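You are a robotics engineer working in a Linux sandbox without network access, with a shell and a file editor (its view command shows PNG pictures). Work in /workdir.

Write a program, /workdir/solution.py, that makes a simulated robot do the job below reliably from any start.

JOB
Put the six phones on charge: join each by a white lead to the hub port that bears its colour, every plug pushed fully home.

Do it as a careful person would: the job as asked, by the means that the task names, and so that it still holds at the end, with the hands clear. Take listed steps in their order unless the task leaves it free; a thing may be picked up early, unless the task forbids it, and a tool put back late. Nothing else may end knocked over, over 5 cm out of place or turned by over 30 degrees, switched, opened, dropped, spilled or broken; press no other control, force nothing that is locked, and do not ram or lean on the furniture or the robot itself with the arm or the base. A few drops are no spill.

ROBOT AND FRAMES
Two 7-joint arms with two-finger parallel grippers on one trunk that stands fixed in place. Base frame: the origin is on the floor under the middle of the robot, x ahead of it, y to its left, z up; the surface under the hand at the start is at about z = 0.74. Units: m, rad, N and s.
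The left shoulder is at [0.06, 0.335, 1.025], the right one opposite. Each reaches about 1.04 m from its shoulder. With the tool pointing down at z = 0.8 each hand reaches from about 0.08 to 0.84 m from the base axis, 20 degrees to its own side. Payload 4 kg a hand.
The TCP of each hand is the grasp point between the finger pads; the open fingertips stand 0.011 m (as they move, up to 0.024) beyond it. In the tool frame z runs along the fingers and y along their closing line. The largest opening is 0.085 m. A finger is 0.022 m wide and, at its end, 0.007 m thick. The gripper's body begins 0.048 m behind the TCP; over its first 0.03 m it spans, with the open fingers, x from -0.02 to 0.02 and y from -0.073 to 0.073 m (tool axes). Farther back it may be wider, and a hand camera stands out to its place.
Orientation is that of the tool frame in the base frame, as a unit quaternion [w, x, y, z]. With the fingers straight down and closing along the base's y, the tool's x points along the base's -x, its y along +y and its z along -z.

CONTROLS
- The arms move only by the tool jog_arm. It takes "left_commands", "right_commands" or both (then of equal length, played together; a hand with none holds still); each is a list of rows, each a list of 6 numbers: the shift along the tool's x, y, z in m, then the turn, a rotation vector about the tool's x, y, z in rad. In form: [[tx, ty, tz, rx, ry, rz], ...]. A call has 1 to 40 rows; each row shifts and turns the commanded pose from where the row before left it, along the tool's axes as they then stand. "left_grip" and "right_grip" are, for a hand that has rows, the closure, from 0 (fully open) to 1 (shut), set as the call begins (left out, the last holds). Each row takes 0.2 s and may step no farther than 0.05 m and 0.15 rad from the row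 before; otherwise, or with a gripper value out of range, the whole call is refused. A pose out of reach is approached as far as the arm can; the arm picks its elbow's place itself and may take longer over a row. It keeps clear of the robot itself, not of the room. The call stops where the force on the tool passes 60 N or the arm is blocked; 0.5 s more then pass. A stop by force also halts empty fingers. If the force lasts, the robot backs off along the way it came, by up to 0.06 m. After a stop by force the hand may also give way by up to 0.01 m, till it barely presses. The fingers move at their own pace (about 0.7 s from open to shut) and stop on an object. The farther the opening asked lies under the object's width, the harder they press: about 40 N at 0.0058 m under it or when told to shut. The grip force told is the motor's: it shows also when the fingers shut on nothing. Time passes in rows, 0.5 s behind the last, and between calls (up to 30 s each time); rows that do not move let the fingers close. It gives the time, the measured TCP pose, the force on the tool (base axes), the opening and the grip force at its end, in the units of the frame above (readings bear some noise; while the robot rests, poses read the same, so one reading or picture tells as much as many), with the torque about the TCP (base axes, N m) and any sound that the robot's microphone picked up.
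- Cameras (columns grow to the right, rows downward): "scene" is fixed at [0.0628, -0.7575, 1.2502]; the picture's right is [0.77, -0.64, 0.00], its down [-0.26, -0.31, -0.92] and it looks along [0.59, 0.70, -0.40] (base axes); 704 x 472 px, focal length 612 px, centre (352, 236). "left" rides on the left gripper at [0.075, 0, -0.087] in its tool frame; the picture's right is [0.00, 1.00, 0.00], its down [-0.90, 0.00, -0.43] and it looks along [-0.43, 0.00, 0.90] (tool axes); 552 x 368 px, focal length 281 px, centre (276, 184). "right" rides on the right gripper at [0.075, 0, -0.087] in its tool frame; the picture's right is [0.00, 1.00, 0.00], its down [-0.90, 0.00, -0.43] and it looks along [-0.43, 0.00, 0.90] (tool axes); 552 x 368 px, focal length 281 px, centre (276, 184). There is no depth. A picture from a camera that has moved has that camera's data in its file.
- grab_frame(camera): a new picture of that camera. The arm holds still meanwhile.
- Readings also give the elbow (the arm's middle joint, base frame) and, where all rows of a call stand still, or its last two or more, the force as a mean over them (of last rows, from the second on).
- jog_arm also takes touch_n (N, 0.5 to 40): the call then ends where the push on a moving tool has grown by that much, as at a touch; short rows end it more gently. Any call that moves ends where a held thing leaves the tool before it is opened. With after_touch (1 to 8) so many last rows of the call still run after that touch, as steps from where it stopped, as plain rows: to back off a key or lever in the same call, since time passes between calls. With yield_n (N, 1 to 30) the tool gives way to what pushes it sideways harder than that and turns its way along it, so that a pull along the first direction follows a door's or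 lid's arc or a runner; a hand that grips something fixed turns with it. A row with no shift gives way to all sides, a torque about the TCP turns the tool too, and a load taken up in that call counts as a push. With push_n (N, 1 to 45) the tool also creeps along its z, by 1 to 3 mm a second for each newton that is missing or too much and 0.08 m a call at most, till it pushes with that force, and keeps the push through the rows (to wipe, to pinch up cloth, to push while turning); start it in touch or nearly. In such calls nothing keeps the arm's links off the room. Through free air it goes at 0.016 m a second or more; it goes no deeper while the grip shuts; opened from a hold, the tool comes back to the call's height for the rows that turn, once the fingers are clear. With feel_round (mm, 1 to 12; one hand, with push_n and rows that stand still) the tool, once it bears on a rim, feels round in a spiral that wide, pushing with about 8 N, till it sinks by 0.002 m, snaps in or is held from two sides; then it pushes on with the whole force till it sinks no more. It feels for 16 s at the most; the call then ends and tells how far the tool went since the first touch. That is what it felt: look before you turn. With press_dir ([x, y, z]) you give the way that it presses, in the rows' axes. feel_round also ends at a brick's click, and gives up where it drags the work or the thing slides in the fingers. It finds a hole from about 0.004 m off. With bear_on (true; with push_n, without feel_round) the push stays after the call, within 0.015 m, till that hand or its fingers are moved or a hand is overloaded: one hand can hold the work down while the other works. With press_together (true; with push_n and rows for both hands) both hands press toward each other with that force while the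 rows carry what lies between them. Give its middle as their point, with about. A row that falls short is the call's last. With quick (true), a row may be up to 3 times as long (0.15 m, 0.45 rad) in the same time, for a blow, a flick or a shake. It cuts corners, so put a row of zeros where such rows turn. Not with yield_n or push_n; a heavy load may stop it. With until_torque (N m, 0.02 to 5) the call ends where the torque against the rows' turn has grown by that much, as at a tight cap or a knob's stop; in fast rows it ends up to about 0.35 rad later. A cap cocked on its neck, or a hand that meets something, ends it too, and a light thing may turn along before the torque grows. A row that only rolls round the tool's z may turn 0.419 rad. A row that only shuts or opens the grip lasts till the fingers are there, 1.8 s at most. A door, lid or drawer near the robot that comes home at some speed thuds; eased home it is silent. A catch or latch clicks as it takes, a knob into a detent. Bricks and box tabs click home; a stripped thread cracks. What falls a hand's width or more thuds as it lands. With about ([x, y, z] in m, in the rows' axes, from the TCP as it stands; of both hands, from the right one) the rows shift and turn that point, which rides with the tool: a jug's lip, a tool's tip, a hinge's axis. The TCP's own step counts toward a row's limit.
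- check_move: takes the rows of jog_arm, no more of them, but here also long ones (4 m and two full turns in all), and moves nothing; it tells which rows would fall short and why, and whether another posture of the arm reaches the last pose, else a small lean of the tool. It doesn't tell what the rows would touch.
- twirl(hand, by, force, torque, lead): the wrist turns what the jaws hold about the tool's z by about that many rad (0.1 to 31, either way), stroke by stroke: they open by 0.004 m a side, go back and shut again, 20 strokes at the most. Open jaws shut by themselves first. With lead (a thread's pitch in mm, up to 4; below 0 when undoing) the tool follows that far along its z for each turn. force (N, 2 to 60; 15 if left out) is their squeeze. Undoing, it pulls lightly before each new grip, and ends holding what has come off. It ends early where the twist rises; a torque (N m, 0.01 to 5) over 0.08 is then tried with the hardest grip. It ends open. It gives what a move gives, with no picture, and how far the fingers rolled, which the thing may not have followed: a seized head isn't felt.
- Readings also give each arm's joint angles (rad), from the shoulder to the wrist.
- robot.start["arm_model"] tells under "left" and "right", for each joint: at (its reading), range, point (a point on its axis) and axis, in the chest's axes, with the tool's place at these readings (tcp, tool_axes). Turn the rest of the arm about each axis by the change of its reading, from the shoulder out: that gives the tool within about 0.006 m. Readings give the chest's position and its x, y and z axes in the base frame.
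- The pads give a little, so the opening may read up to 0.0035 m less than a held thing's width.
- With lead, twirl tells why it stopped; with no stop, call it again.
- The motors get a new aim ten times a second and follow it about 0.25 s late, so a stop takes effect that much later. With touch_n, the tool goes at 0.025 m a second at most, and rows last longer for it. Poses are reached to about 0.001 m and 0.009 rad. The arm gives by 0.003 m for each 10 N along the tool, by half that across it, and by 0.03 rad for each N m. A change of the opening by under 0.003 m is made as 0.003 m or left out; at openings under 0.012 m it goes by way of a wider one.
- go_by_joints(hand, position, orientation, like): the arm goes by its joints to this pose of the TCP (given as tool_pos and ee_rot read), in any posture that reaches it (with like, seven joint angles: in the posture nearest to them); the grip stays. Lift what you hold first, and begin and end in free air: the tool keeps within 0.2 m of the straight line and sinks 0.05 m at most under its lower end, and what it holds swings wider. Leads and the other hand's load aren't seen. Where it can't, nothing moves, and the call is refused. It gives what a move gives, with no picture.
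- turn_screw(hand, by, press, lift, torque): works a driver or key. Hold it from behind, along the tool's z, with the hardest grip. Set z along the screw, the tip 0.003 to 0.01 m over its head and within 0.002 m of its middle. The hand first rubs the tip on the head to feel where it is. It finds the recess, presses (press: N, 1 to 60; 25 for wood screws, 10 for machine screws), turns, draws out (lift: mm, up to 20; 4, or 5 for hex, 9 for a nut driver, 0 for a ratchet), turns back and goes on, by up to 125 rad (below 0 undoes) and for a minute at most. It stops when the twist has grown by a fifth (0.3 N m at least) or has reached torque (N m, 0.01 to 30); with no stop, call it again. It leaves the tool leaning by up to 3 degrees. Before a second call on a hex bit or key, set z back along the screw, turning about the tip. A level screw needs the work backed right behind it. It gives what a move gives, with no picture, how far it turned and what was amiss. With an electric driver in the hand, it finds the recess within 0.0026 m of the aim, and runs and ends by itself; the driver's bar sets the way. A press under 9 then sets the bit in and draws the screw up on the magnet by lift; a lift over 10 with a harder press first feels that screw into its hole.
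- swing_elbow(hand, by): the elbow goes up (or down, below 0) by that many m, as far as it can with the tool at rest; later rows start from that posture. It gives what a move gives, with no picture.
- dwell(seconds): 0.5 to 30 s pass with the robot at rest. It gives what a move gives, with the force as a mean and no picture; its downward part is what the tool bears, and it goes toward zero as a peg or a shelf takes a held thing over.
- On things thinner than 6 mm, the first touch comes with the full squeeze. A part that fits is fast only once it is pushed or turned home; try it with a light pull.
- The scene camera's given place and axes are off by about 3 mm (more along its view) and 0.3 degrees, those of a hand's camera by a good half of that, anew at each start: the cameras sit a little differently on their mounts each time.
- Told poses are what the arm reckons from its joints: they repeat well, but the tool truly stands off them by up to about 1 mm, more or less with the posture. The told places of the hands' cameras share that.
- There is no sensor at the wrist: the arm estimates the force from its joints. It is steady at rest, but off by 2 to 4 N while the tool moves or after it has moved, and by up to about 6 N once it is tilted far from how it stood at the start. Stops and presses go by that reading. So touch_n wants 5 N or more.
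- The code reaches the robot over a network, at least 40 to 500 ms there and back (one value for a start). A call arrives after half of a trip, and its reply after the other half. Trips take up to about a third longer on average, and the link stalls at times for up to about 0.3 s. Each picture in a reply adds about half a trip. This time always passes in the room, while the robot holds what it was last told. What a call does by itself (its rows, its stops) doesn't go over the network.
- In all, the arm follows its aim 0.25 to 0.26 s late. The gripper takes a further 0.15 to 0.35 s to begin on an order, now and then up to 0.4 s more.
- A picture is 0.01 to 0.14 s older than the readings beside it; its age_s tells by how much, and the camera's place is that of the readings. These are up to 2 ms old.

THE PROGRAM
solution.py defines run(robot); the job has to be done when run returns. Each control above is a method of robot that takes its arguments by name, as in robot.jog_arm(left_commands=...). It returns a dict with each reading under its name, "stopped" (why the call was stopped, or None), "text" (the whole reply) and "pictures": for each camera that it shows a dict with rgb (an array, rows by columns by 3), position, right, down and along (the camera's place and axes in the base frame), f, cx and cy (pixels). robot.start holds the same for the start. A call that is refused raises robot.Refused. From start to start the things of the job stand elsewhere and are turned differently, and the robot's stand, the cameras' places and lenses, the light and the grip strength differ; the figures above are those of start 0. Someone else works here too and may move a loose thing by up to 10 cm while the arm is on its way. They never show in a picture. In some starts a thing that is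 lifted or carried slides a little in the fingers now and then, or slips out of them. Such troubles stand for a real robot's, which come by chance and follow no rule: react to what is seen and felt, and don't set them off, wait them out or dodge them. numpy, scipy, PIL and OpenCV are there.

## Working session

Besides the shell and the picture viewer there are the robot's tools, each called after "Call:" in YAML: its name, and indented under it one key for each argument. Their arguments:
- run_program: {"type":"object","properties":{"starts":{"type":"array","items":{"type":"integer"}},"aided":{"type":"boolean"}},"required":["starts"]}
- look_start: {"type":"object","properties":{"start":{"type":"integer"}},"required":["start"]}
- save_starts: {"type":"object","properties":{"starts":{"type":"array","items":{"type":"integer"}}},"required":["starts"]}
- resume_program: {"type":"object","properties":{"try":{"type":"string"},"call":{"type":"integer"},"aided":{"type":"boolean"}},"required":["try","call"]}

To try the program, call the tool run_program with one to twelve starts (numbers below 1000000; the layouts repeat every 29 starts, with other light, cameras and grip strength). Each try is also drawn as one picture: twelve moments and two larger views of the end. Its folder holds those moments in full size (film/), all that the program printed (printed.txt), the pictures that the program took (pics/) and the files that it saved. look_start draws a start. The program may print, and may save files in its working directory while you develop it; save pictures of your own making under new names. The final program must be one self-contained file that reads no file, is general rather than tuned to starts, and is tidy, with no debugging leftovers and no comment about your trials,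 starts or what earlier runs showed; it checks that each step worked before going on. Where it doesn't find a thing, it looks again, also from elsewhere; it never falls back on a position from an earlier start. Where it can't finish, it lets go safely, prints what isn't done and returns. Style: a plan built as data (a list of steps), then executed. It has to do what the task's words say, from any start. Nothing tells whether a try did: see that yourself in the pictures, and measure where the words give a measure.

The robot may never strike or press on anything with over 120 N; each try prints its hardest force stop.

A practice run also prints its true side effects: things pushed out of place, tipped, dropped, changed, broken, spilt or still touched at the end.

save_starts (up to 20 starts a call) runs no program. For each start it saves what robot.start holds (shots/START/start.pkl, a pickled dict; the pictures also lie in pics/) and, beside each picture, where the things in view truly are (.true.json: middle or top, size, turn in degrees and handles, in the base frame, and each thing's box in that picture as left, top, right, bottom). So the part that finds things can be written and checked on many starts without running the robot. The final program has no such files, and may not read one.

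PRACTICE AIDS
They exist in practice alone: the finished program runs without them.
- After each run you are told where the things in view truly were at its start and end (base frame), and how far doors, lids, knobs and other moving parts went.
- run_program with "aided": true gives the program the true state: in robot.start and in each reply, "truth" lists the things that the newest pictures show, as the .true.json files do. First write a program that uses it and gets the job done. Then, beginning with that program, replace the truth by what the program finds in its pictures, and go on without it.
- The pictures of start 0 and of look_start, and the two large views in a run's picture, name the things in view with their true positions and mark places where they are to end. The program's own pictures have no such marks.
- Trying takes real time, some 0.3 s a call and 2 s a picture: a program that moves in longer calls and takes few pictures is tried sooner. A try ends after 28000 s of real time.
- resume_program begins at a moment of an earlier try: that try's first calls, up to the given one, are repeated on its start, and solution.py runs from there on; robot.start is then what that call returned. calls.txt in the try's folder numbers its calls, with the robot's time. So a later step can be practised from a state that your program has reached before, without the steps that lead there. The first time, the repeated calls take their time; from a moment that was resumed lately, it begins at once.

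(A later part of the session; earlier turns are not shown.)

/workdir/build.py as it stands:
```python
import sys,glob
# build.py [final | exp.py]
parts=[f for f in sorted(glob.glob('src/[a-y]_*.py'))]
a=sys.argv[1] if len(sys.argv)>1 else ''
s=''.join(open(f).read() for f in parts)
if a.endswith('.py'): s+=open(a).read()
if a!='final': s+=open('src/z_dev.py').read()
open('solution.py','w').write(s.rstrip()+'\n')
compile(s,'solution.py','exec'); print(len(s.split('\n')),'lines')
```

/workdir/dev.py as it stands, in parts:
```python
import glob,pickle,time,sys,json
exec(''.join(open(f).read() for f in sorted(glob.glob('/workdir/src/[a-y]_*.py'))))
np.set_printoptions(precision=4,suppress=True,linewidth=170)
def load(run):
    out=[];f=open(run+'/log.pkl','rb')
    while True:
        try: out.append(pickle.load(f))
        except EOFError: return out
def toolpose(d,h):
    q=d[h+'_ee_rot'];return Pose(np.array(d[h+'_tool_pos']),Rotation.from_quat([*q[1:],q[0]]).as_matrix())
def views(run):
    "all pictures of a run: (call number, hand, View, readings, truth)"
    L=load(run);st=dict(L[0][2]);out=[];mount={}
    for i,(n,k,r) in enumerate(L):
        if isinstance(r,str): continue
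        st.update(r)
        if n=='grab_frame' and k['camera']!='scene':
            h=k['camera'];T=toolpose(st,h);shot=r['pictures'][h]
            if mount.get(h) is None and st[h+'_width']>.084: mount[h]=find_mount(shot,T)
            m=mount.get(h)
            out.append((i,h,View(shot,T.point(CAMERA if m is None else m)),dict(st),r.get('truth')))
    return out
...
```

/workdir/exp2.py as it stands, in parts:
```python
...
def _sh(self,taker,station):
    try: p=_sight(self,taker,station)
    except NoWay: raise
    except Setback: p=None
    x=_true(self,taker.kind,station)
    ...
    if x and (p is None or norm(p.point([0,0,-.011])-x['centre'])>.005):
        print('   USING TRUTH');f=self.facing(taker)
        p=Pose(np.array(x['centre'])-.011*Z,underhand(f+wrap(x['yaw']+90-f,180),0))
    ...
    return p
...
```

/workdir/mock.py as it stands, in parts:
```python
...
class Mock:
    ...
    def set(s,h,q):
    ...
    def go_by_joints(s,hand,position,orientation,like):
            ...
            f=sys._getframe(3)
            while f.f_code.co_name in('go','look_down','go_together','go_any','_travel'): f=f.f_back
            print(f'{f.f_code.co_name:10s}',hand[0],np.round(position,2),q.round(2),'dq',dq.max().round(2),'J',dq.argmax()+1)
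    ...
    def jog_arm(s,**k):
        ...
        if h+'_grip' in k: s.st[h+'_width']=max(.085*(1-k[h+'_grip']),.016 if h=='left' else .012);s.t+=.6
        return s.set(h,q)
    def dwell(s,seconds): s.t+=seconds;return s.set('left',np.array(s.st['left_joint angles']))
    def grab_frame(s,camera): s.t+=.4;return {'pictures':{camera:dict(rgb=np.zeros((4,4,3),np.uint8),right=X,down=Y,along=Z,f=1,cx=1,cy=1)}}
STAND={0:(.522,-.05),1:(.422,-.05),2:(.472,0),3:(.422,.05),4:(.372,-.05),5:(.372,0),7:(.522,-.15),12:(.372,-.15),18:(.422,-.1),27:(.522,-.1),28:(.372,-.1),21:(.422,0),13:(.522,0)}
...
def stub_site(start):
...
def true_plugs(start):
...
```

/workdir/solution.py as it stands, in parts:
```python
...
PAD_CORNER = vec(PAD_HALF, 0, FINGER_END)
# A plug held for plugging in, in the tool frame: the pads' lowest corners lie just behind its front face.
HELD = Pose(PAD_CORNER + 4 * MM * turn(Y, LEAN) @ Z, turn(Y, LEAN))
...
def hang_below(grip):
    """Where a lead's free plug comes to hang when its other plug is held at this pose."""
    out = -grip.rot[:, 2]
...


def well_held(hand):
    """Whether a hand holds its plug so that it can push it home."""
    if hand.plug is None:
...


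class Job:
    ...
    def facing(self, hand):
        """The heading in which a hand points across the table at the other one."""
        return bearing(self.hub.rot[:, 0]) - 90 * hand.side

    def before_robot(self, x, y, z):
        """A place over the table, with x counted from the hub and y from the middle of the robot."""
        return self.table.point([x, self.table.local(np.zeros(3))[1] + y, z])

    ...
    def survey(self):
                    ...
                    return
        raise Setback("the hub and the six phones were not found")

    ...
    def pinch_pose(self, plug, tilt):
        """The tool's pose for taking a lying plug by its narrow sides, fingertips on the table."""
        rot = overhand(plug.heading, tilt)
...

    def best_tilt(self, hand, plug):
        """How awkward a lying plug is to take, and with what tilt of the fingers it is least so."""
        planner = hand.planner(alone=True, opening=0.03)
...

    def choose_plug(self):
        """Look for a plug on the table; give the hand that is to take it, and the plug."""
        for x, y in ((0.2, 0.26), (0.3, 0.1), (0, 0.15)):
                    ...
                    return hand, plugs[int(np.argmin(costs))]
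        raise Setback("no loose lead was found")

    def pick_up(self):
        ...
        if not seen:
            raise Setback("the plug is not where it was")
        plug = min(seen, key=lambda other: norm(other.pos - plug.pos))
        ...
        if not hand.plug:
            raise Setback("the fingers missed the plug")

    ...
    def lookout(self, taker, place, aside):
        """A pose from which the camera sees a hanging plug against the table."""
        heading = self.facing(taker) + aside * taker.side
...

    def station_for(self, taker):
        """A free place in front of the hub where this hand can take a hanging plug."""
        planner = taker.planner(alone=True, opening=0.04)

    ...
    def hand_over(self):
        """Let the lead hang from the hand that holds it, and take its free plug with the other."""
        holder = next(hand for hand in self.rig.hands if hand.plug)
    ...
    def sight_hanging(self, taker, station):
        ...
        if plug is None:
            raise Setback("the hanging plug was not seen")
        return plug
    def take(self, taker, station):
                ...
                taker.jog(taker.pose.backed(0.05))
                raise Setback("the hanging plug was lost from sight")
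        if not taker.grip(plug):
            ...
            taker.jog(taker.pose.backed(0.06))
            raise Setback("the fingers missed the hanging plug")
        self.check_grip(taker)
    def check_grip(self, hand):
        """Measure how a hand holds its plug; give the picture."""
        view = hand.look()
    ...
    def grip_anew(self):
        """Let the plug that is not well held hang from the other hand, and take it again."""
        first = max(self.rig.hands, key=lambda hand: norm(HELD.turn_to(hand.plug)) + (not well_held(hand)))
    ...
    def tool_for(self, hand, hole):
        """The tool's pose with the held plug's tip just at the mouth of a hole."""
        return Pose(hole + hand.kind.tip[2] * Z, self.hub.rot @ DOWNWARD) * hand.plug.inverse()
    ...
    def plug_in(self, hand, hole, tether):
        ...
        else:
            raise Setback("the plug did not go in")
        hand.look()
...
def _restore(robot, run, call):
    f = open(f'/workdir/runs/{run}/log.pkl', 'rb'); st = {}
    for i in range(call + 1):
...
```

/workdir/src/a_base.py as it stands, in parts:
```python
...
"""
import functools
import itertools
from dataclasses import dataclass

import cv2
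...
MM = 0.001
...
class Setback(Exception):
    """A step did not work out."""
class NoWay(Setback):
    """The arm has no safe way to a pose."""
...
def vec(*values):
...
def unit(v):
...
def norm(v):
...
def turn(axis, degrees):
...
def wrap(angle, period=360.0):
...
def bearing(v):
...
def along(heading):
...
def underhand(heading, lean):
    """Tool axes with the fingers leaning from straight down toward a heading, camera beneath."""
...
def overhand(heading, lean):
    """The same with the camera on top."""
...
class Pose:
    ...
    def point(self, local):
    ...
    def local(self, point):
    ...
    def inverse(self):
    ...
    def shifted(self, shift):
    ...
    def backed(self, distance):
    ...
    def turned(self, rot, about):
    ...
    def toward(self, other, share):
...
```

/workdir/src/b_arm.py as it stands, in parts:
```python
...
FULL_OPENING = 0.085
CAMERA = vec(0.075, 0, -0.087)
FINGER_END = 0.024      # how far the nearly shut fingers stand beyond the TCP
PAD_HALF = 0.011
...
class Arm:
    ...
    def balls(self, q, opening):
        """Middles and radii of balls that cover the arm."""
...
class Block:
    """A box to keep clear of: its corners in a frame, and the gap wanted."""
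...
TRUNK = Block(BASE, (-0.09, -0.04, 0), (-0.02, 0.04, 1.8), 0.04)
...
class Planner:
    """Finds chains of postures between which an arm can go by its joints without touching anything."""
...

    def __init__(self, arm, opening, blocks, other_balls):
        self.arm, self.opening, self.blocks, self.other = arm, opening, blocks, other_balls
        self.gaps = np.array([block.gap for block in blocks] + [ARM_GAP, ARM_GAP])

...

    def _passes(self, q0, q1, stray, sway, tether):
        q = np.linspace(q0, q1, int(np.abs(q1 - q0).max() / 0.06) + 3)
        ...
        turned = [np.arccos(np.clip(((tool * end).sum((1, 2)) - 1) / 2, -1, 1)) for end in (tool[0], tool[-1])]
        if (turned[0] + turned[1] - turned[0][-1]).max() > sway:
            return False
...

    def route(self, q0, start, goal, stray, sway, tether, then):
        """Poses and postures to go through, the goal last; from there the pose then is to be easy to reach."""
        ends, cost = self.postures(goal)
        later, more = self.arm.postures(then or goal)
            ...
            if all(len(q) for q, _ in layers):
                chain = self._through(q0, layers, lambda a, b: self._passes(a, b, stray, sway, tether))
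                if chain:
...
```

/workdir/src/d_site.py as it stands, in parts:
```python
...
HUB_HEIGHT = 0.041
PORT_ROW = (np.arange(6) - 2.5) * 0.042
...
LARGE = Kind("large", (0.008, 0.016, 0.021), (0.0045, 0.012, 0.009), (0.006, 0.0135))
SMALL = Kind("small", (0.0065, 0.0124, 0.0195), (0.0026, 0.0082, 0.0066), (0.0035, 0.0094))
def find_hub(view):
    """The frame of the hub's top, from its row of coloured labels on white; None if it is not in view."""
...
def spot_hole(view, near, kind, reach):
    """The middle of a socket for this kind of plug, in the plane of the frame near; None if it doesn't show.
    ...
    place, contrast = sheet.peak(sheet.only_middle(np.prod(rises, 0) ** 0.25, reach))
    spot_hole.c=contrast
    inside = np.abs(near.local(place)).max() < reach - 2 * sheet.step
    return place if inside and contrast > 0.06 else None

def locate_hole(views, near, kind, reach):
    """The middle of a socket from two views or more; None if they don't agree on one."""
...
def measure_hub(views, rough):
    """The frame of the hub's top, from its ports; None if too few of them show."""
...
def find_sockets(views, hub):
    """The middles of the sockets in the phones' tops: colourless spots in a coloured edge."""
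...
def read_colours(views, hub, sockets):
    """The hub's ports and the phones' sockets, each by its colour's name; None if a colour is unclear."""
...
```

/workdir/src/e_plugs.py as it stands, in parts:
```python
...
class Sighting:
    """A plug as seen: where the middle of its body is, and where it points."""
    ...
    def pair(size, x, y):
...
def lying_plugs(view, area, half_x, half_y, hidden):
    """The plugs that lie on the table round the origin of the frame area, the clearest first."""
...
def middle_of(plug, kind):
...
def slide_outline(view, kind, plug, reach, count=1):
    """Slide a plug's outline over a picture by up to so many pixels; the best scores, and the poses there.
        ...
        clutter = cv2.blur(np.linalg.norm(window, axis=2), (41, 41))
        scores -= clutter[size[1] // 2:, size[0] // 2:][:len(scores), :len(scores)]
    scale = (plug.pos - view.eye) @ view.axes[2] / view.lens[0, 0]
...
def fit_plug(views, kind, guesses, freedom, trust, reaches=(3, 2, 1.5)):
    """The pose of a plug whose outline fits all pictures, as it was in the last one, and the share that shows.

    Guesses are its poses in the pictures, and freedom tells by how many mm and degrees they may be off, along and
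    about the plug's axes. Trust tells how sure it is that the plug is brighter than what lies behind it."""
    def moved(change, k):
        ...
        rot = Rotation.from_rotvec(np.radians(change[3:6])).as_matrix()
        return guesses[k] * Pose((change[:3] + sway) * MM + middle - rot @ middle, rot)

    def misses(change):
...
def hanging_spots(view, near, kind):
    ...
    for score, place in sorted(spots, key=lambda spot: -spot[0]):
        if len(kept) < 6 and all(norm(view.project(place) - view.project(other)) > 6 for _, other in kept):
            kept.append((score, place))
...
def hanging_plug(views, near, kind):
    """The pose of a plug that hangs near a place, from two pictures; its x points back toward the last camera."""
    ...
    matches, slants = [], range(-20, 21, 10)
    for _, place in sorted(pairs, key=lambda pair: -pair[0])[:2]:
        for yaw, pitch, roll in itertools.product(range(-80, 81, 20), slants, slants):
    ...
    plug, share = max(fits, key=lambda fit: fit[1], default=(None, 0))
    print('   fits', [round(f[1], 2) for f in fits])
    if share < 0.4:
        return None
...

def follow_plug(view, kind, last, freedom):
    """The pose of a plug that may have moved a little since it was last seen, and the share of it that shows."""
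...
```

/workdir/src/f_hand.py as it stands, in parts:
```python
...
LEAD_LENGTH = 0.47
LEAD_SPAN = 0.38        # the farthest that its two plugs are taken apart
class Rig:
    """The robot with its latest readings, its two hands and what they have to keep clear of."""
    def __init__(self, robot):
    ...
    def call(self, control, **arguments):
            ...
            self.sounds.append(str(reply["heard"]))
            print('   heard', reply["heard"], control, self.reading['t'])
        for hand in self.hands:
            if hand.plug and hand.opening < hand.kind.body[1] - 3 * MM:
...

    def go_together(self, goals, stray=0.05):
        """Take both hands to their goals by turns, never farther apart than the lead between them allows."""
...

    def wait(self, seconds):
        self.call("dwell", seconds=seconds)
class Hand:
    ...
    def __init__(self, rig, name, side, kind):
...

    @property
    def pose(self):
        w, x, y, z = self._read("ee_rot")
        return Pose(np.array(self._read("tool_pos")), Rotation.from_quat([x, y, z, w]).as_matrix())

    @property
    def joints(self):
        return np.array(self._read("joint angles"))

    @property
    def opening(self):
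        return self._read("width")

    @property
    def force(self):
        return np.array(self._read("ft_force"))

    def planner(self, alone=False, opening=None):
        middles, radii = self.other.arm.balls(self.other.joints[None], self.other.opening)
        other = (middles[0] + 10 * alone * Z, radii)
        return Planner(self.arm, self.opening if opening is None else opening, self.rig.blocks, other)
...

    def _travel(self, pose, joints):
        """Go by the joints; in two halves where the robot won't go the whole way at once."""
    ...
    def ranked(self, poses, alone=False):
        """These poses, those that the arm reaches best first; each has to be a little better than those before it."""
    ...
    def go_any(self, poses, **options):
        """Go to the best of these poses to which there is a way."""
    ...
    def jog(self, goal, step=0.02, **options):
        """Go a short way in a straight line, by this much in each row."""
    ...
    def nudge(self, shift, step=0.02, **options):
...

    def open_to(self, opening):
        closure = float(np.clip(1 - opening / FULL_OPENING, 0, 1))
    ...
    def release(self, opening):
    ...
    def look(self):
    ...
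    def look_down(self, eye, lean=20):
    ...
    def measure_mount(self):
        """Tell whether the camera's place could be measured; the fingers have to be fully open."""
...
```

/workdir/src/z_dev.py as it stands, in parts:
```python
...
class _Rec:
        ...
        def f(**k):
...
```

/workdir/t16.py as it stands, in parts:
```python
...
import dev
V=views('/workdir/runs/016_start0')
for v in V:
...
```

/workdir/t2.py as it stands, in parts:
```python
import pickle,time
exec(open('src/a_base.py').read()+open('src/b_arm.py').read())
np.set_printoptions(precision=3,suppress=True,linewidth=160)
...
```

```bash
cd /workdir && cp -r src src_old1 && python3 - <<'EOF'
import re
def sub(f,a,b,n=1):
    s=open(f).read(); assert s.count(a)>=1,(f,a); open(f,'w').write(s.replace(a,b) if n==0 else s.replace(a,b,n))
sub('src/a_base.py','import functools\nimport itertools\n','import functools\nimport heapq\nimport itertools\n')
sub('src/d_site.py','    spot_hole.c=contrast\n','    spot_hole.c=contrast  # DEV\n')
sub('src/d_site.py','contrast > 0.06','contrast > 0.15')
# plugs
s=open('src/e_plugs.py').read()
s=s.replace('''    Guesses are its poses in the pictures, and freedom tells by how many mm and degrees they may be off, along and
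    about the plug's axes. Trust tells how sure it is that the plug is brighter than what lies behind it."""''','''    Guesses are its poses in the pictures. Freedom tells by how many mm they may be off along the last camera's axes,
    and by how many degrees about the plug's. Trust tells how sure it is that the plug is brighter than its ground."""''')
s=s.replace('''        return guesses[k] * Pose((change[:3] + sway) * MM + middle - rot @ middle, rot)
''','''        return (guesses[k] * Pose(middle - rot @ middle, rot)).shifted((change[:3] + sway) * MM @ views[-1].axes)
''')
s=s.replace("    print('   fits', [round(f[1], 2) for f in fits])\n","    hanging_plug.share = share  # DEV\n")
i=s.index('def follow_plug')
s=s[:i]+'''def follow_plug(view, kind, last, reach):
    """The pose of a plug that may have shifted across the picture by so many pixels, and the share of it that shows."""
    fits = [fit_plug([view], kind, [guess], (1, 1, 0.05, 0.1, 0.1, 0.1), 0.3, (2, 1.5))
            for _, guess in slide_outline(view, kind, last, reach, 2)]
    return max(fits, key=lambda fit: fit[1] - 10 * norm(fit[0].pos - last.pos))


def follow_hanging(view, kind, last):
    """The same for a plug that hangs, and so keeps its height."""
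    plug, share = follow_plug(view, kind, last, 24)
    sight = middle_of(plug, kind) - view.eye
    return plug.shifted(sight * (last.pos[2] - plug.pos[2]) / sight[2]), share


'''
s=s.replace("if len(kept) < 6 and","if len(kept) < 14 and").replace("scores -= clutter[","scores -= 0.6 * clutter[").replace("key=lambda pair: -pair[0])[:2]:","key=lambda pair: -pair[0])[:3]:")
open('src/e_plugs.py','w').write(s)
# hands
s=open('src/f_hand.py').read()
s=s.replace("""            print('   heard', reply["heard"], control, self.reading['t'])\n""","""            print('   heard', reply["heard"], control, self.reading['t'])  # DEV\n""")
i,j=s.index('    def go_together'),s.index('    def wait')
s=s[:i]+'''    def go_together(self, goals, span=LEAD_SPAN):
        """Take both hands to their goals by turns, never farther apart than the lead between them allows."""
        queue, order = [], itertools.count()

        def offer(places, moves):
            rest = {hand: norm(places[hand][0].pos - goal.pos) + 0.05 * (places[hand][0] is not goal)
                    for hand, goal in goals.items()}
            for hand, goal in goals.items():
                stops = [places[hand][0].toward(goal, share).shifted(dodge) for share in (0.7, 0.4, 0)
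                         for dodge in (0 * Z, 0.08 * Z, 0.08 * hand.side * Y)]
                for stop in [goal] + stops if rest[hand] else []:
                    to_go = norm(stop.pos - goal.pos) + 0.05 * (stop is not goal)
                    if stop is goal or norm(stop.pos - places[hand][0].pos) > 0.03:
                        cost = to_go + rest[hand.other] + 0.06 * len(moves)
                        heapq.heappush(queue, (cost, next(order), places, moves, hand, stop))

        offer({hand: (hand.pose, hand.joints) for hand in self.hands}, [])
        for _ in range(200):
            if not queue:
                break
            _, _, places, moves, hand, stop = heapq.heappop(queue)
            other, other_joints = places[hand.other]
            try:
                legs = hand.planner(other_joints=other_joints).route(*places[hand], stop, 0.06, (other.pos, span))
            except NoWay:
                continue
            places, moves = {**places, hand: legs[-1]}, moves + [(hand, legs)]
            if all(places[hand][0] is goal for hand, goal in goals.items()):
                for hand, legs in moves:
                    hand.follow(legs)
                return
            offer(places, moves)
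        raise NoWay("the hands are in each other's way")

'''+s[j:]
i,j=s.index('    def planner'),s.index('    def _travel')
s=s[:i]+'''    @property
    def tip(self):
        """Where the tip of the held plug is."""
        return (self.pose * self.plug).point(self.kind.tip[2] * Z)

    def planner(self, alone=False, opening=None, other_joints=None):
        other_joints = self.other.joints if other_joints is None else other_joints
        middles, radii = self.other.arm.balls(other_joints[None], self.other.opening)
        return Planner(self.arm, self.opening if opening is None else opening, self.rig.blocks,
                       (middles[0] + 10 * alone * Z, radii), 1.5 if self.plug else np.inf)

    def go(self, goal, stray=0.15, tether=None, then=None):
        """Go through free air."""
        self.follow(self.planner().route(self.pose, self.joints, goal, stray, tether, then))

    def follow(self, legs):
        for pose, joints in legs:
            self._travel(pose, joints)

'''+s[j:]
s=s.replace('''    def open_to(self, opening):''','''    def settle(self, goal):
        """Go a short way, and make up for what the arm falls short."""
        for _ in range(5):
            self.jog(goal, step=3 * MM)
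            if norm((self.pose.pos - goal.pos)[:2]) < 0.3 * MM:
                break

    def open_to(self, opening):''')
open('src/f_hand.py','w').write(s)
s=open('src/b_arm.py').read()
s=s.replace('''    def __init__(self, arm, opening, blocks, other_balls):
        self.arm, self.opening, self.blocks, self.other = arm, opening, blocks, other_balls
''','''    def __init__(self, arm, opening, blocks, other_balls, sway):
        self.arm, self.opening, self.blocks, self.other = arm, opening, blocks, other_balls
        self.sway = sway    # by how much more than needed the tool may turn on its way
''')
s=s.replace('def _passes(self, q0, q1, stray, sway, tether)','def _passes(self, q0, q1, stray, tether)').replace('.max() > sway:','.max() > self.sway:').replace('self._passes(a, b, stray, sway, tether)','self._passes(a, b, stray, tether)')
s=s.replace('''    def route(self, q0, start, goal, stray, sway, tether, then):
        """Poses and postures to go through, the goal last; from there the pose then is to be easy to reach."""
''','''    def route(self, start, q0, goal, stray, tether, then=None):
        """Poses and postures to go through, the goal last; from there the pose then is to be easy to reach.

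        Stray is how far the hand may leave the straight line; tether is a point and how far it may get from it."""
        if tether is not None and norm(goal.pos - tether[0]) > max(tether[1], norm(start.pos - tether[0])):
            raise NoWay("the lead is too short")
''')
open('src/b_arm.py','w').write(s)
s=open('build.py').read()
s=s.replace("if a!='final': s+=","if a=='final': s=''.join(l for l in s.splitlines(True) if not l.rstrip().endswith('# DEV'))\nif a!='final': s+=")
open('build.py','w').write(s)
EOF
grep -n "heard\|stopped" runs/016_start0/calls.txt | head -5; python3 - <<'EOF'
import sys;sys.path.insert(0,'/workdir')
from dev import *
L=load('/workdir/runs/016_start0')
for n,k,r in L:
    if not isinstance(r,str) and n=='jog_arm' and 'touch_n' in k: print(r['stopped'],'|',r['text'][:200].replace('\n',' ; '));break
for n,k,r in L:
    if not isinstance(r,str) and r.get('heard'): print(repr(r['heard']),[x for x in r if x not in('truth',)]);break
print([ (x['name'],{k:v for k,v in x.items() if k not in ('name',)}) for x in L[0][2]['truth'] if 'plug' not in x['name']][:3])
EOF
```

```text
stopped in row 8 (left hand): the force on the tool changed by as much as was asked; the commanded pose now lies on the row's line, as far along as the tool got | t: 43.1 ; left_tool_pos: [0.7319, 0.2066, 0.7655] ; left_ee_rot: [0.028, 0.97, -0.204, 0.128] ; left_ft_force: [-0.6, 0.6, 2.6] ; left_moment: [0.03, 0.17, 0.0] ; left_width: 0.0284 ; left_grasp_force: 0.1 ; left_j
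'snap' ['stopped', 'text', 't', 'left_tool_pos', 'left_ee_rot', 'left_ft_force', 'left_moment', 'left_width', 'left_grasp_force', 'left_joint angles', 'left_elbow', 'right_tool_pos', 'right_ee_rot', 'right_ft_force', 'right_moment', 'right_width', 'right_grasp_force', 'right_joint angles', 'right_elbow', "right joints allow a turn about the tool's z of", 'chest position', 'chest axes', 'heard', 'pictures']
[('white charging lead', {'centre': [0.623, 0.325, 0.742], 'corners': [[0.528, 0.334, 0.742], [0.531, 0.303, 0.742], [0.735, 0.313, 0.743], [0.73, 0.355, 0.744]], 'top_z': 0.744}), ('white charging lead', {'centre': [0.611, 0.237, 0.742], 'corners': [[0.52, 0.263, 0.742], [0.704, 0.173, 0.743], [0.719, 0.213, 0.744], [0.532, 0.291, 0.742]], 'top_z': 0.744}), ('white charging lead', {'centre': [0.465, 0.127, 0.742], 'corners': [[0.371, 0.139, 0.742], [0.373, 0.108, 0.742], [0.581, 0.116, 0.743], [0.568, 0.156, 0.744]], 'top_z': 0.744})]
```

```bash
cd /workdir && cat > src/g_job.py <<'EOF'
# ---------------------------------------------------------------- the job

LEAN = 35               # of the fingers from the axis of a plug that is held for plugging in
DOWNWARD = underhand(0, 0)
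PAD_CORNER = vec(PAD_HALF, 0, FINGER_END)
HANG_HEIGHT = 0.06      # of a hanging plug while it is taken
CARRY_HEIGHT = 0.68     # of a plug whose lead hangs from it
CROSS_HEIGHT = 0.34     # of both plugs while a lead is carried over the phones
HOVER = 5 * MM
MOUTH = 1.25 * MM       # a tip that is deeper than this has entered a socket
DITHER = ((0, 0), (0, 0), (0.8, 0), (-0.8, 0), (0, 0.7), (0, -0.7), (1.6, 0), (-1.6, 0))


def held_at(lean):
    """A plug held for plugging in, in the tool frame: the pads' lowest corners lie just behind its front face."""
    return Pose(PAD_CORNER + 4 * MM * turn(Y, lean) @ Z, turn(Y, lean))


def lean_of(plug):
    """The angle from the fingers to the plug that they hold."""
    return float(np.degrees(np.arctan2(plug.rot[0, 2], plug.rot[2, 2])))


def well_held(hand):
    """Whether a hand holds its plug so that it can push it home."""
    if hand.plug is None:
        return False
    across, _, behind = hand.plug.local(PAD_CORNER)
    return abs(across) < 6 * MM and -9 * MM < behind < -1.2 * MM and abs(lean_of(hand.plug) - LEAN) < 13


def hang_below(grip):
    """Where a lead's free plug comes to hang when its other plug is held at this pose."""
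    out = -grip.rot[:, 2]
    bend = np.arccos(np.clip(-out[2], -1, 1))
    aside = 0.036 * np.sin(bend / 2) + 0.031 * np.sin(bend)
    drop = LEAD_LENGTH + 0.022 - 0.036 * (1 - np.cos(bend / 2)) - 0.031 * (1 - np.cos(bend))
    return grip.pos + aside * unit(out * vec(1, 1, 0) + 1e-9) - drop * Z


class Job:
    def __init__(self, robot):
        self.rig = Rig(robot)
        self.hub = self.table = None
        self.ports, self.sockets = {}, {}
        self.plugged = set()
        self.tried = []
        self.setbacks = 0

    def facing(self, hand):
        """The heading in which a hand points across the table at the other one."""
        return bearing(self.hub.rot[:, 0]) - 90 * hand.side

    def before_robot(self, x, y, z):
        """A place over the table, with x counted from the hub and y from the middle of the robot."""
        return self.table.point([x, self.table.local(np.zeros(3))[1] + y, z])

    # ------------------------------------------------------------ looking round

    def measure_cameras(self):
        for hand in self.rig.hands:
            hand.measure_mount()

    def survey(self):
        left, right = self.rig.hands
        right.go(Pose(vec(0.42, -0.36, 1.15), right.pose.rot))
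        for eye in ((0.42, 0, 1.27), (0.5, -0.08, 1.22), (0.36, 0.1, 1.22)):
            rough = find_hub(left.look_down(vec(*eye)))
            if rough is None:
                continue
            views = []
            for x, y in ((0.03, -0.07), (0.03, 0.07), (0.06, 0), (0, 0.02)):
                views.append(left.look_down(rough.point([x, y, 0.42])))
                hub = len(views) > 1 and measure_hub(views, rough)
                sockets = find_sockets(views, hub) if hub else []
                colours = len(sockets) == len(PORT_ROW) and read_colours(views, hub, sockets)
                if colours:
                    self.hub, self.table = hub, hub.shifted(-HUB_HEIGHT * Z)
                    self.ports, self.sockets = colours
                    self.map_obstacles()
                    return
        raise Setback("the hub and the six phones were not found")

    def map_obstacles(self):
        tops = np.array([self.table.local(socket) for socket in self.sockets.values()])
        low, high = tops.min(0), tops.max(0)
        phones = [Block(self.table, (x - 0.007, y - 0.04, 0), (x + 0.007, y + 0.04, z), 0.03) for x, y, z in tops]
        hub = Block(self.table, (-0.04, -0.137, 0), (0.023, 0.137, HUB_HEIGHT), 0.03)
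        rack = Block(self.table, (low[0] - 0.025, low[1] - 0.05, 0), (high[0] + 0.035, high[1] + 0.05, 0.07), 0.03)
        self.not_leads = phones + [hub, Block(self.table, (-0.02, -0.153, 0), (0.005, 0.153, 0.006), 0)]
        self.rig.blocks = [TRUNK, hub, rack, *phones, Block(self.table, (-1, -1, -0.2), (1, 1, 0), 0.02),
                           Block(self.table, (0.45, -1, 0), (1, 1, 2), 0.03)]

    def park(self, hand):
        hand.go_any([Pose(self.before_robot(x, y * hand.side, z), underhand(self.facing(hand), LEAN))
                     for y, z in ((0.3, 0.36), (0.38, 0.38), (0.45, 0.42)) for x in (0, 0.1)])

    # ------------------------------------------------------------ picking a lead up

    def pinch_pose(self, plug, tilt):
        """The tool's pose for taking a lying plug by its narrow sides, fingertips on the table."""
        rot = overhand(plug.heading, tilt)
        corner = vec(*plug.pos[:2], self.table.pos[2]) - (0.011 - tilt * 0.0002) * along(plug.heading)
        return Pose(corner - rot @ vec(-PAD_HALF, 0, FINGER_END), rot)

    def best_tilt(self, hand, plug):
        """How awkward a lying plug is to take, and with what tilt of the fingers it is least so."""
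        planner = hand.planner(alone=True, opening=0.03)
        pinches = {tilt: self.pinch_pose(plug, tilt).shifted(2 * MM * Z) for tilt in (0, 15, 30)}
        return min((planner.effort(pinch, pinch.backed(0.08)) + tilt / 100, tilt) for tilt, pinch in pinches.items())

    def choose_plug(self):
        """Look for a plug on the table; give the hand that is to take it, and the plug."""
        for x, y in ((0.2, 0.26), (0.3, 0.1), (0, 0.15)):
            for hand in self.rig.hands:
                self.park(hand.other)
                hand.open_to(FULL_OPENING)
                view = hand.look_down(self.table.point([x, y * hand.side, 0.41]), 12)
                area = self.table.shifted(self.hub.rot @ vec(x - 0.04, (y - 0.03) * hand.side, 0))
                plugs = [plug for plug in lying_plugs(view, area, 0.22, 0.27, self.not_leads) if plug.kind is hand.kind]
                costs = [0.3 * self.best_tilt(hand, plug)[0] + 3 * plug.crowding - 2 * plug.score
                         + abs(self.table.local(plug.pos)[1])
                         + 2 * sum(norm(plug.pos - place) < 0.015 for place in self.tried) for plug in plugs]
                print('  plugs', hand.name, *[f'{p.pos[:2].round(3)} {p.heading:.0f} {p.score:.2f} {p.crowding:.2f} c{c:.2f};' for p, c in zip(plugs, costs)])  # DEV
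                if min(costs, default=np.inf) < 3:
                    return hand, plugs[int(np.argmin(costs))]
        raise Setback("no loose lead was found")

    def pick_up(self):
        hand, plug = self.choose_plug()
        self.tried.append(plug.pos)
        _, tilt = self.best_tilt(hand, plug)
        gape = plug.kind.body[1] + 0.012
        hand.open_to(gape)
        hand.go(self.pinch_pose(plug, tilt).backed(0.08), then=self.pinch_pose(plug, tilt))
        near = Pose(vec(*plug.pos[:2], self.table.pos[2]), np.eye(3))
        seen = [other for other in lying_plugs(hand.look(), near, 0.03, 0.03, self.not_leads)
                if other.kind is plug.kind and abs(wrap(other.heading - plug.heading)) < 25]
        if not seen:
            raise Setback("the plug is not where it was")
        plug = min(seen, key=lambda other: norm(other.pos - plug.pos))
        pinch = self.pinch_pose(plug, tilt)
        hand.jog(pinch.backed(0.03))
        hand.jog(pinch.shifted(5 * MM * Z))
        hand.nudge(-0.012 * Z, step=1.5 * MM, touch_n=7)
        hand.nudge(1.5 * MM * Z)
        lying = Pose(plug.pos + plug.kind.body[2] / 2 * along(plug.heading), underhand(plug.heading, 90))
        if not hand.grip(lying):
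            print('   width', hand.opening)  # DEV
            hand.release(gape)
        hand.jog(hand.pose.backed(0.08))
        if not hand.plug:
            raise Setback("the fingers missed the plug")

    # ------------------------------------------------------------ taking a hanging plug

    def grip_at(self, taker, place):
        return Pose(place, underhand(self.facing(taker), 0)) * held_at(LEAN).inverse()

    def lookout(self, taker, place, aside):
        """A pose from which the camera sees a hanging plug against the table."""
        heading = self.facing(taker) + aside * taker.side
        rot = underhand(heading, 25)
        return Pose(place + 0.17 * (Z - along(heading)) - rot @ CAMERA, rot)

    def station_for(self, taker):
        """A free place in front of the hub where this hand can take a hanging plug."""
        planner = taker.planner(alone=True, opening=0.04)

        def effort(place):
            grip = self.grip_at(taker, place)
            aside = min(planner.effort(self.lookout(taker, place, angle)) + (angle < 0) for angle in (35, -35))
            return planner.effort(grip, self.lookout(taker, place, 0)) + aside + 3 * abs(place[1])

        places = sorted((self.before_robot(-0.1, y, HANG_HEIGHT) for y in np.arange(-0.16, 0.17, 0.04)), key=effort)
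        return places[self.setbacks % 3]

    def holding_pose(self, holder, station):
        """The pose from which a hand lets the free plug of its lead hang at a place."""
        rot = underhand(self.facing(holder), 5) if lean_of(holder.plug) < 50 else overhand(self.facing(holder), 70)
        return Pose(station - hang_below(Pose(np.zeros(3), rot) * holder.plug), rot)

    def hand_over(self):
        """Let the lead hang from the hand that holds it, and take its free plug with the other."""
        holder = next(hand for hand in self.rig.hands if hand.plug)
        station = self.station_for(holder.other)
        hold = self.holding_pose(holder, station)
        self.park(holder.other)
        if norm(holder.pose.pos - hold.pos) > 0.12:
            height = hold.pos[2] + CARRY_HEIGHT - LEAD_LENGTH - HANG_HEIGHT
            rots = [hold.rot] if lean_of(holder.plug) < 50 else []
            rots += [overhand(-holder.side * heading, lean) for lean in (70, 85, 50) for heading in (45, 20, 0)]
            holder.go_any([Pose(vec(holder.pose.pos[0] - back, holder.pose.pos[1], height), rot)
                           for back in (0, 0.06) for rot in rots], stray=0.06)
            holder.go(Pose(vec(*hold.pos[:2], height), hold.rot), stray=0.08)
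        holder.go(hold, stray=0.03)
        self.take(holder.other, station)

    def grip_anew(self):
        """Let the plug that is not well held hang from the other hand, and take it again."""
        first = max(self.rig.hands, key=lambda hand: abs(lean_of(hand.plug) - LEAN) + 90 * (not well_held(hand)))
        second = first.other
        station = self.station_for(first)
        lean = np.clip(lean_of(first.plug), 25, 70)
        rots = [underhand(self.facing(first), min(lean, most)) for most in (70, 55, 35)]
        upright = first.ranked([Pose(station + 0.03 * Z - rot @ first.plug.pos, rot) for rot in rots], alone=True)[0]
        if first.pose.pos[2] > second.pose.pos[2] + 0.3:
            first.go(Pose(second.pose.pos + vec(0, 0.22 * first.side, 0.2), upright.rot), stray=0.08,
                     tether=(second.pose.pos, 0.42))
        self.rig.go_together({second: self.holding_pose(second, station), first: upright}, span=0.41)
        print('   release lean', lean_of(first.plug), np.degrees(np.arccos(-upright.rot[2, 2])).round())  # DEV
        first.release(0.05)
        first.jog(first.pose.backed(0.06).shifted(0.03 * Z))
        self.take(first, station)

    def sight_hanging(self, taker, station):
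        planner = taker.planner()
        aside = min((35, -35), key=lambda angle: planner.effort(self.lookout(taker, station, angle)) + (angle < 0))
        views = []
        for angle in (aside, 0):
            taker.go(self.lookout(taker, station, angle), stray=0.05, then=self.grip_at(taker, station))
            self.rig.wait(1 if views else 4)
            views.append(taker.look())
        plug = hanging_plug(views, station, taker.kind)
        if plug is None:
            raise Setback("the hanging plug was not seen")
        return plug

    def present(self, taker, station):
        """Have the other hand turn and shift the lead till its plug hangs handily; give that plug's pose."""
        holder = taker.other
        for _ in range(3):
            plug = self.sight_hanging(taker, station)
            yaw = wrap(bearing(plug.rot[:, 1]) - 90 - self.facing(taker))
            if abs(yaw) < 35 and (np.abs(plug.pos - station) < (0.04, 0.06, 0.03)).all():
                return plug
            print('   presenting anew', round(yaw), (plug.pos - station).round(3))  # DEV
            turns = [turn(Z, share * (np.clip(yaw, -10, 10) - yaw)) for share in (1, 0.6)]
            holder.go_any([holder.pose.turned(rot, plug.pos).shifted(station - plug.pos) for rot in turns], stray=0.04)
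        raise Setback("the plug does not hang straight")

    def take(self, taker, station):
        taker.open_to(0.04)
        plug = self.present(taker, station)
        pitch = np.degrees(np.arctan2(plug.rot[2, 0], plug.rot[2, 2] * -1))
        held = held_at(max(LEAN, 24 + pitch))
        for distance in (0.04, 0):
            grip = plug * held.inverse()
            if distance:
                taker.go(grip.backed(distance), stray=0.03, then=grip)
            else:
                taker.jog(grip, step=0.01)
            plug, share = follow_hanging(taker.look(), taker.kind, plug)
            self.report('near', plug, taker.kind, share)  # DEV
            if share < 0.35:
                taker.jog(taker.pose.backed(0.05))
                raise Setback("the hanging plug was lost from sight")
        if norm((plug * held.inverse()).pos - taker.pose.pos) > 2 * MM:
            taker.jog(plug * held.inverse(), step=5 * MM)
        if not taker.grip(plug):
            print('   width', taker.opening)  # DEV
            taker.release(0.04)
            taker.jog(taker.pose.backed(0.06))
            raise Setback("the fingers missed the hanging plug")
        self.check_grip(taker)

    def check_grip(self, hand):
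        """Measure how a hand holds its plug; give the picture."""
        view = hand.look()
        plug, share = follow_plug(view, hand.kind, hand.pose * hand.plug, 16)
        self.report('held', plug, hand.kind, share, hand)  # DEV
        hand.plug = hand.pose.inverse() * plug
        return view

    # ------------------------------------------------------------ plugging in

    def tool_for(self, hand, hole):
        """The tool's pose with the held plug's tip just at the mouth of a hole."""
        return Pose(hole + hand.kind.tip[2] * Z, self.hub.rot @ DOWNWARD) * hand.plug.inverse()

    def feel_rim(self, hand, hole):
        """Touch the top beside a socket with the held plug; give the tool's pose there."""
        beside = self.hub.rot @ vec(0, -0.021 if hand.kind is LARGE else -0.017, 0)
        hand.jog(self.tool_for(hand, hole).shifted(beside + 7 * MM * Z), step=0.01)
        felt = hand.nudge(-0.016 * Z, step=MM, touch_n=6)["stopped"]
        touching = hand.pose
        print('   touch', ((hand.tip - hole - beside) * 1e3).round(1), hand.force, bool(felt))  # DEV
        hand.nudge((HOVER + 2 * MM) * Z, step=3 * MM)
        if not felt:
            raise Setback("the top beside the socket was not felt")
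        return touching

    def aim(self, hand, hole, touching):
        """Look at a socket and at the tip from just above; give the socket's place as the tip has to meet it."""
        hand.jog(Pose(vec(*self.tool_for(hand, hole).pos[:2], touching.pos[2] + HOVER), touching.rot), step=0.01)
        view = self.check_grip(hand)
        rim = vec(*hole[:2], (touching * hand.plug).point(hand.kind.tip[2] * Z)[2])
        seen = spot_hole(view, Pose(rim, self.hub.rot), hand.kind, 0.006)
        print('   aim', None if seen is None else ((seen - hole) * 1e3).round(1), round(spot_hole.c, 2))  # DEV
        return rim if seen is None else seen

    def push_home(self, hand, hole):
        """Push the held plug down into a hole; tell whether it went home. A tip that meets the rim is lifted off."""
        hand.settle(self.tool_for(hand, hole).shifted(1.5 * MM * Z))
        rest, heard, pushed, home = hand.force, len(self.rig.sounds), np.zeros(3), False
        depth = force = 0
        while force < (12 if depth < MOUTH else 52) and -pushed[2] < 0.09 and not (home and force > 15):
            aside = 0.6 * (hole - hand.tip) if depth < MOUTH else 0.15 * MM * (hand.force - rest)
            step = vec(*aside[:2], -3 * MM if depth < MOUTH else -4 * MM)
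            hand.nudge(step, step=2 * MM)
            pushed += step
            depth, force = hole[2] - hand.tip[2], hand.force[2] - rest[2]
            home = "snap" in self.rig.sounds[heard:] or (depth > hand.kind.tip[2] - 0.6 * MM and force > 45)
            print('    push', ((hand.tip - hole) * 1e3).round(1), (hand.force - rest).round())  # DEV
        hand.nudge((-pushed[2] - depth - 3 * MM) * Z, step=4 * MM)
        if depth > MOUTH and not home:
            print('   STUCK')  # DEV
        if not home:
            hand.nudge((depth + HOVER + 2 * MM) * Z, step=2 * MM)
        return home

    def plug_in(self, hand, hole, tether):
        views = []
        for shift in (vec(0.02, 0, 0.085), vec(0, 0, 0.025)):
            mouth = self.tool_for(hand, hole)
            hand.go(mouth.shifted(self.hub.rot @ shift), stray=0.04, tether=tether, then=mouth)
            views.append(self.check_grip(hand))
        seen = locate_hole(views, Pose(hole, self.hub.rot), hand.kind, 0.008)
        print('   hole', None if seen is None else ((seen - hole) * 1e3).round(1))  # DEV
        hole, felt_with = hole if seen is None else seen, None
        for dither in DITHER:
            while felt_with is None or norm(hand.plug.pos - felt_with.pos) > MM:
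                felt_with, touching = hand.plug, self.feel_rim(hand, hole)
                hole = self.aim(hand, hole, touching)
            if self.push_home(hand, hole + self.hub.rot @ vec(*dither, 0) * MM):
                break
            hole = self.aim(hand, hole, touching)
        else:
            raise Setback("the plug did not go in")
        hand.look()  # DEV
        hand.release(hand.kind.body[1] + 0.012)
        hand.jog(hand.pose.backed(0.07))
        hand.look()  # DEV

    def cross_over(self, goals):
        """Lift the lead in both hands, carry it over the things on the table, and lower it to these poses."""
        def raised(pose):
            return Pose(vec(*pose.pos[:2], self.table.pos[2] + CROSS_HEIGHT), pose.rot)

        low = min(self.rig.hands, key=lambda hand: hand.pose.pos[2])
        if self.hub.local(low.pose.pos)[0] < -0.05:
            self.rig.go_together({hand: raised(self.grip_at(hand, low.pose.pos + 0.14 * hand.side * Y))
                                  for hand in self.rig.hands})
        self.rig.go_together({hand: raised(goal) for hand, goal in goals.items()})
        self.rig.go_together(goals)

    def plug_phone(self, colour):
        left, right = self.rig.hands
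        socket = self.sockets[colour]
        beside = self.hub.local(socket)[1] + 0.24
        wait = left.ranked([Pose(self.hub.point([x, beside, 0.24]), self.hub.rot @ underhand(heading, LEAN))
                            for x in (0.04, 0.1) for heading in (-60, -90)], alone=True)[0]
        self.cross_over({left: wait, right: self.tool_for(right, socket).shifted(vec(0.02, 0, 0.085))})
        self.plug_in(right, socket, (left.pose.pos, LEAD_SPAN))
        self.plugged.add((colour, SMALL))

    def plug_hub(self, colour):
        left, right = self.rig.hands
        self.park(right)
        mouth, tether = self.tool_for(left, self.ports[colour]), (self.sockets[colour], 0.36)
        left.go(mouth.shifted(vec(0.02, 0, 0.1)), stray=0.06, tether=tether, then=mouth)
        self.plug_in(left, self.ports[colour], tether)
        self.plugged.add((colour, LARGE))
        left.go_any([left.pose.shifted(vec(0, y, z)) for y in (0, 0.06) for z in (0.16, 0.1)], stray=0.04)


EOF
cat > src/h_plan.py <<'EOF'
# ---------------------------------------------------------------- the plan

@dataclass
class Step:
    name: str
    done: object    # tells whether the step's aim holds
    do: object


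def steps_for(job, colour):
    left, right = job.rig.hands

    def in_phone():
        return (colour, SMALL) in job.plugged

    return [
        Step("pick a lead up", lambda: in_phone() or left.plug or right.plug, job.pick_up),
        Step("take its other plug", lambda: in_phone() or (left.plug and right.plug), job.hand_over),
        Step("hold both plugs tip first", lambda: in_phone() or (well_held(left) and well_held(right)), job.grip_anew),
        Step(f"plug into the {colour} phone", in_phone, lambda: job.plug_phone(colour)),
        Step(f"plug into the {colour} port", lambda: (colour, LARGE) in job.plugged, lambda: job.plug_hub(colour)),
    ]


def execute(job, steps, patience):
    """Do the first step whose aim doesn't hold, till all hold; tell whether they do."""
    job.setbacks = 0
    for _ in range(len(steps) + 2 * patience):
        step = next((step for step in steps if not step.done()), None)
        if step is None:
            return True
        print('>', step.name, job.rig.reading['t'])  # DEV
        try:
            step.do()
        except Setback as setback:
            print(f"{step.name}: {setback}")
            job.setbacks += 1
            if job.setbacks > patience:
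                break
    return False


def run(robot):
    job = Job(robot)
    job.measure_cameras()
    job.survey()
    for colour in sorted(job.ports, key=lambda colour: -job.hub.local(job.ports[colour])[1]):
        if not execute(job, steps_for(job, colour), 5):
            return
    for hand in job.rig.hands:
        job.park(hand)
EOF
cat > t9.py <<'EOF'
from mock import *
import traceback
def one(start,verbose,colours):
    H=stub_site(start);r=Mock(start,verbose);j=Job(r);L,R=j.rig.hands
    P=true_plugs(start)
    dev.lying_plugs=lambda v,a,hx,hy,hid:[p for p in P if (np.abs(a.local(p.pos)[:2])<(hx,hy)).all()]
    dev.hanging_plug=lambda v,near,k:Pose(near,underhand(j.facing(L if k is LARGE else R),0))
    dev.follow_plug=lambda v,k,last,f:(last,1)
    dev.spot_hole=lambda v,near,k,r:near.pos;dev.spot_hole.c=1
    Job.report=lambda *a:None;Job.push_home=lambda s,h,m:(h.jog(s.tool_for(h,m).shifted(-.007*Z)),True)[1]
    dev.print=lambda *a,**k:None
    j.measure_cameras();j.survey()
    for n,colour in enumerate(colours):
        if not P: P.append(Sighting((LARGE,SMALL)[n%2],H.point([.1,.3*(1,-1)[n%2],-.037]),0,.9,0))
        j.pick_up();t=j.tried[-1];o=[p for p in P if norm(p.pos-t)<.001][0]
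        m=min([p for p in P if p.kind is not o.kind],key=lambda p:norm(p.pos-t),default=None)
        P[:]=[x for x in P if x is not o and x is not m];j.tried=[]
        j.hand_over();j.grip_anew();j.plug_phone(colour);j.plug_hub(colour)
    return r.t,r.n
for s in ([int(a) for a in sys.argv[1:] if a!='v'] or STAND):
    t=time.time()
    try: print(s,STAND[s],one(s,'v' in sys.argv,'purple red orange yellow green blue'.split()),round(time.time()-t),flush=True)
    except Setback as e: print(s,STAND[s],e,[f'{f.name}:{f.lineno}' for f in traceback.extract_tb(e.__traceback__)][1:-1],flush=True)
EOF
python3 - <<'EOF'
s=open('/workdir/mock.py').read()
s=s.replace("        return s.set(h,q)\n    def dwell","        return dict(s.set(h,q),stopped='touch' if 'touch_n' in k else None)\n    def dwell").replace("'_travel')","'_travel','follow')")
open('/workdir/mock.py','w').write(s)
EOF
export OMP_NUM_THREADS=1 OPENBLAS_NUM_THREADS=1; (python3 t9.py 0 1 2 3 4 5 > /tmp/a.txt 2>&1 &  python3 t9.py 7 12 18 27 28 21 13 > /tmp/b.txt 2>&1; wait); cat /tmp/a.txt /tmp/b.txt
```

```text
0 (0.522, -0.05) (np.float64(1195.8823713701936), 260) 16
1 (0.422, -0.05) (np.float64(1339.0625877160267), 262) 15
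2 (0.472, 0) (np.float64(1308.2988880433784), 267) 19
3 (0.422, 0.05) (np.float64(1391.689531715596), 270) 18
4 (0.372, -0.05) (np.float64(1405.453743779407), 270) 14
5 (0.372, 0) (np.float64(1437.4920164679033), 270) 18
7 (0.522, -0.15) (np.float64(1174.4054271150192), 248) 17
12 (0.372, -0.15) (np.float64(1380.4074755037161), 278) 12
18 (0.422, -0.1) (np.float64(1318.5856139306225), 264) 15
27 (0.522, -0.1) (np.float64(1202.936094542067), 255) 17
28 (0.372, -0.1) (np.float64(1367.5873551061097), 268) 14
21 (0.422, 0) (np.float64(1340.8679737341463), 267) 15
13 (0.522, 0) (np.float64(1219.9468092322877), 273) 13
```

```bash
cd /workdir && df -h . | tail -1; du -sh runs shots; ls runs/016_start0 runs/016_start0/pics | head -24; cat > src/z_dev.py <<'EOF'


# ---- development shim
import pickle as _pk, time as _tm, traceback as _tb, builtins as _bi, sys as _sys
_dbg = []
def print(*a, **k):
    if not _dbg: _dbg.append(open('dbg.txt', 'w'))
    line = ' '.join(str(x) for x in a)
    _dbg[0].write(f'[{_Rec.n}] {line}\n'); _dbg[0].flush()
    if not line.startswith((' ', '>')): _bi.print(line[:110])
class _Rec:
    n = 0
    def __init__(s, r):
        s._r = r; s.start = r.start; s.Refused = r.Refused; s.f = open('log.pkl', 'wb'); _pk.dump(('start', {}, r.start), s.f)
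        s.truth = r.start.get('truth')
    def __getattr__(s, name):
        def f(**k):
            _Rec.n += 1
            try: rep = getattr(s._r, name)(**k)
            except s._r.Refused as e:
                _pk.dump((name, k, str(e)), s.f); s.f.flush(); print('   REFUSED', name, str(e)[:150]); raise
            d = dict(rep)
            if name != 'grab_frame': d.pop('pictures', None); d.pop('truth', None)
            else: d['pictures'] = {c: dict(p, rgb=cv2.imencode('.png', p['rgb'])[1]) for c, p in d['pictures'].items()}
            _pk.dump((name, k, d), s.f); s.f.flush()
            if rep.get('truth') is not None: s.truth = rep['truth']
            if rep.get('stopped') and 'touch_n' not in k: print('   STOPPED', name, rep['stopped'][:150])
            return rep
        return f
def _true(self, kind, near, r=.1):
    T=[x for x in (self.rig.robot.truth or []) if x['name'].startswith(kind.name) and x['centre'][2]>.755 and norm(np.array(x['centre'])-near)<r]
    return min(T,key=lambda x:norm(np.array(x['centre'])-near)) if T else None
def _report(self, what, plug, kind, share, hand=None):
    c=plug.point([0,0,-.011]);x=_true(self,kind,c,.03);o=''
    if x: o=f"err {((c-x['centre'])*1e3).round(1)} yaw {wrap(bearing(plug.rot[:,1])-x['yaw'],180):.0f} tilt {np.degrees(np.arccos(-plug.rot[2,2])):.0f}/{x.get('tilt')}"
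    if hand: p=hand.pose.inverse()*plug;o+=f" moved {((p.pos-hand.plug.pos)*1e3).round(1)} grip {(p.local(PAD_CORNER)*1e3).round(1)} lean {lean_of(p):.0f}"
    print('   ',what,round(share,2),o)
Job.report=_report
_sight=Job.sight_hanging
def _sh(self,taker,station):
    try: p=_sight(self,taker,station)
    except NoWay: raise
    except Setback: p=None
    x=_true(self,taker.kind,station);f=self.facing(taker)
    if p:
        d=p.rot.T@-Z;print('   hang',taker.name,((p.pos-station)*1e3).round(),'ypr',np.round([wrap(bearing(p.rot[:,1])-90-f),-np.degrees(np.arcsin(d[0])),np.degrees(np.arcsin(d[1]))]))
        self.report('far',p,taker.kind,hanging_plug.share)
    if x and (p is None or norm(p.point([0,0,-.011])-x['centre'])>.005):
        print('USING TRUTH',((np.array(x['centre'])-.011*Z-station)*1e3).round(),x['yaw'],x.get('tilt'))
        p=Pose(np.array(x['centre'])-.011*Z,underhand(f+wrap(x['yaw']+90-f,180),0))
    if p is None: raise Setback('the hanging plug was not seen')
    return p
Job.sight_hanging=_sh
_run = run
def run(robot):
    np.set_printoptions(precision=4, suppress=True, linewidth=170)
    try: _run(_Rec(robot))
    except Exception: print('ERROR', _tb.format_exc()); _tb.print_exc(file=_sys.stdout)
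def _restore(robot, run, call):
    f = open(f'/workdir/runs/{run}/log.pkl', 'rb'); st = {}
    for i in range(call + 1):
        r = _pk.load(f)[2]
        if not isinstance(r, str): st.update(r)
    st.update(robot.start); robot.start = st
EOF
python3 - <<'EOF'
s=open('/workdir/dev.py').read()
s=s.replace("""        try: out.append(pickle.load(f))
        except EOFError: return out""","""        try: out.append(pickle.load(f))
        except EOFError: return out
        r=out[-1][2]
        if pics and not isinstance(r,str):
            for p in (r.get('pictures') or {}).values():
                if p['rgb'].ndim<3: p['rgb']=cv2.imdecode(p['rgb'],1)""").replace("def load(run):","def load(run,pics=True):")
open('/workdir/dev.py','w').write(s)
EOF
python3 build.py
```

```text
/dev/vda        252G  2.1G   80G   3% /
523M	runs
126M	shots
runs/016_start0:
calls.txt
film
film.png
log.pkl
pics
printed.txt
solution.py

runs/016_start0/pics:
000_left.json
000_left.png
000_right.json
000_right.png
000_scene.json
000_scene.png
001_left.json
001_left.png
002_right.json
002_right.png
006_left.json
006_left.png
008_left.json
008_left.png
1571 lines
```

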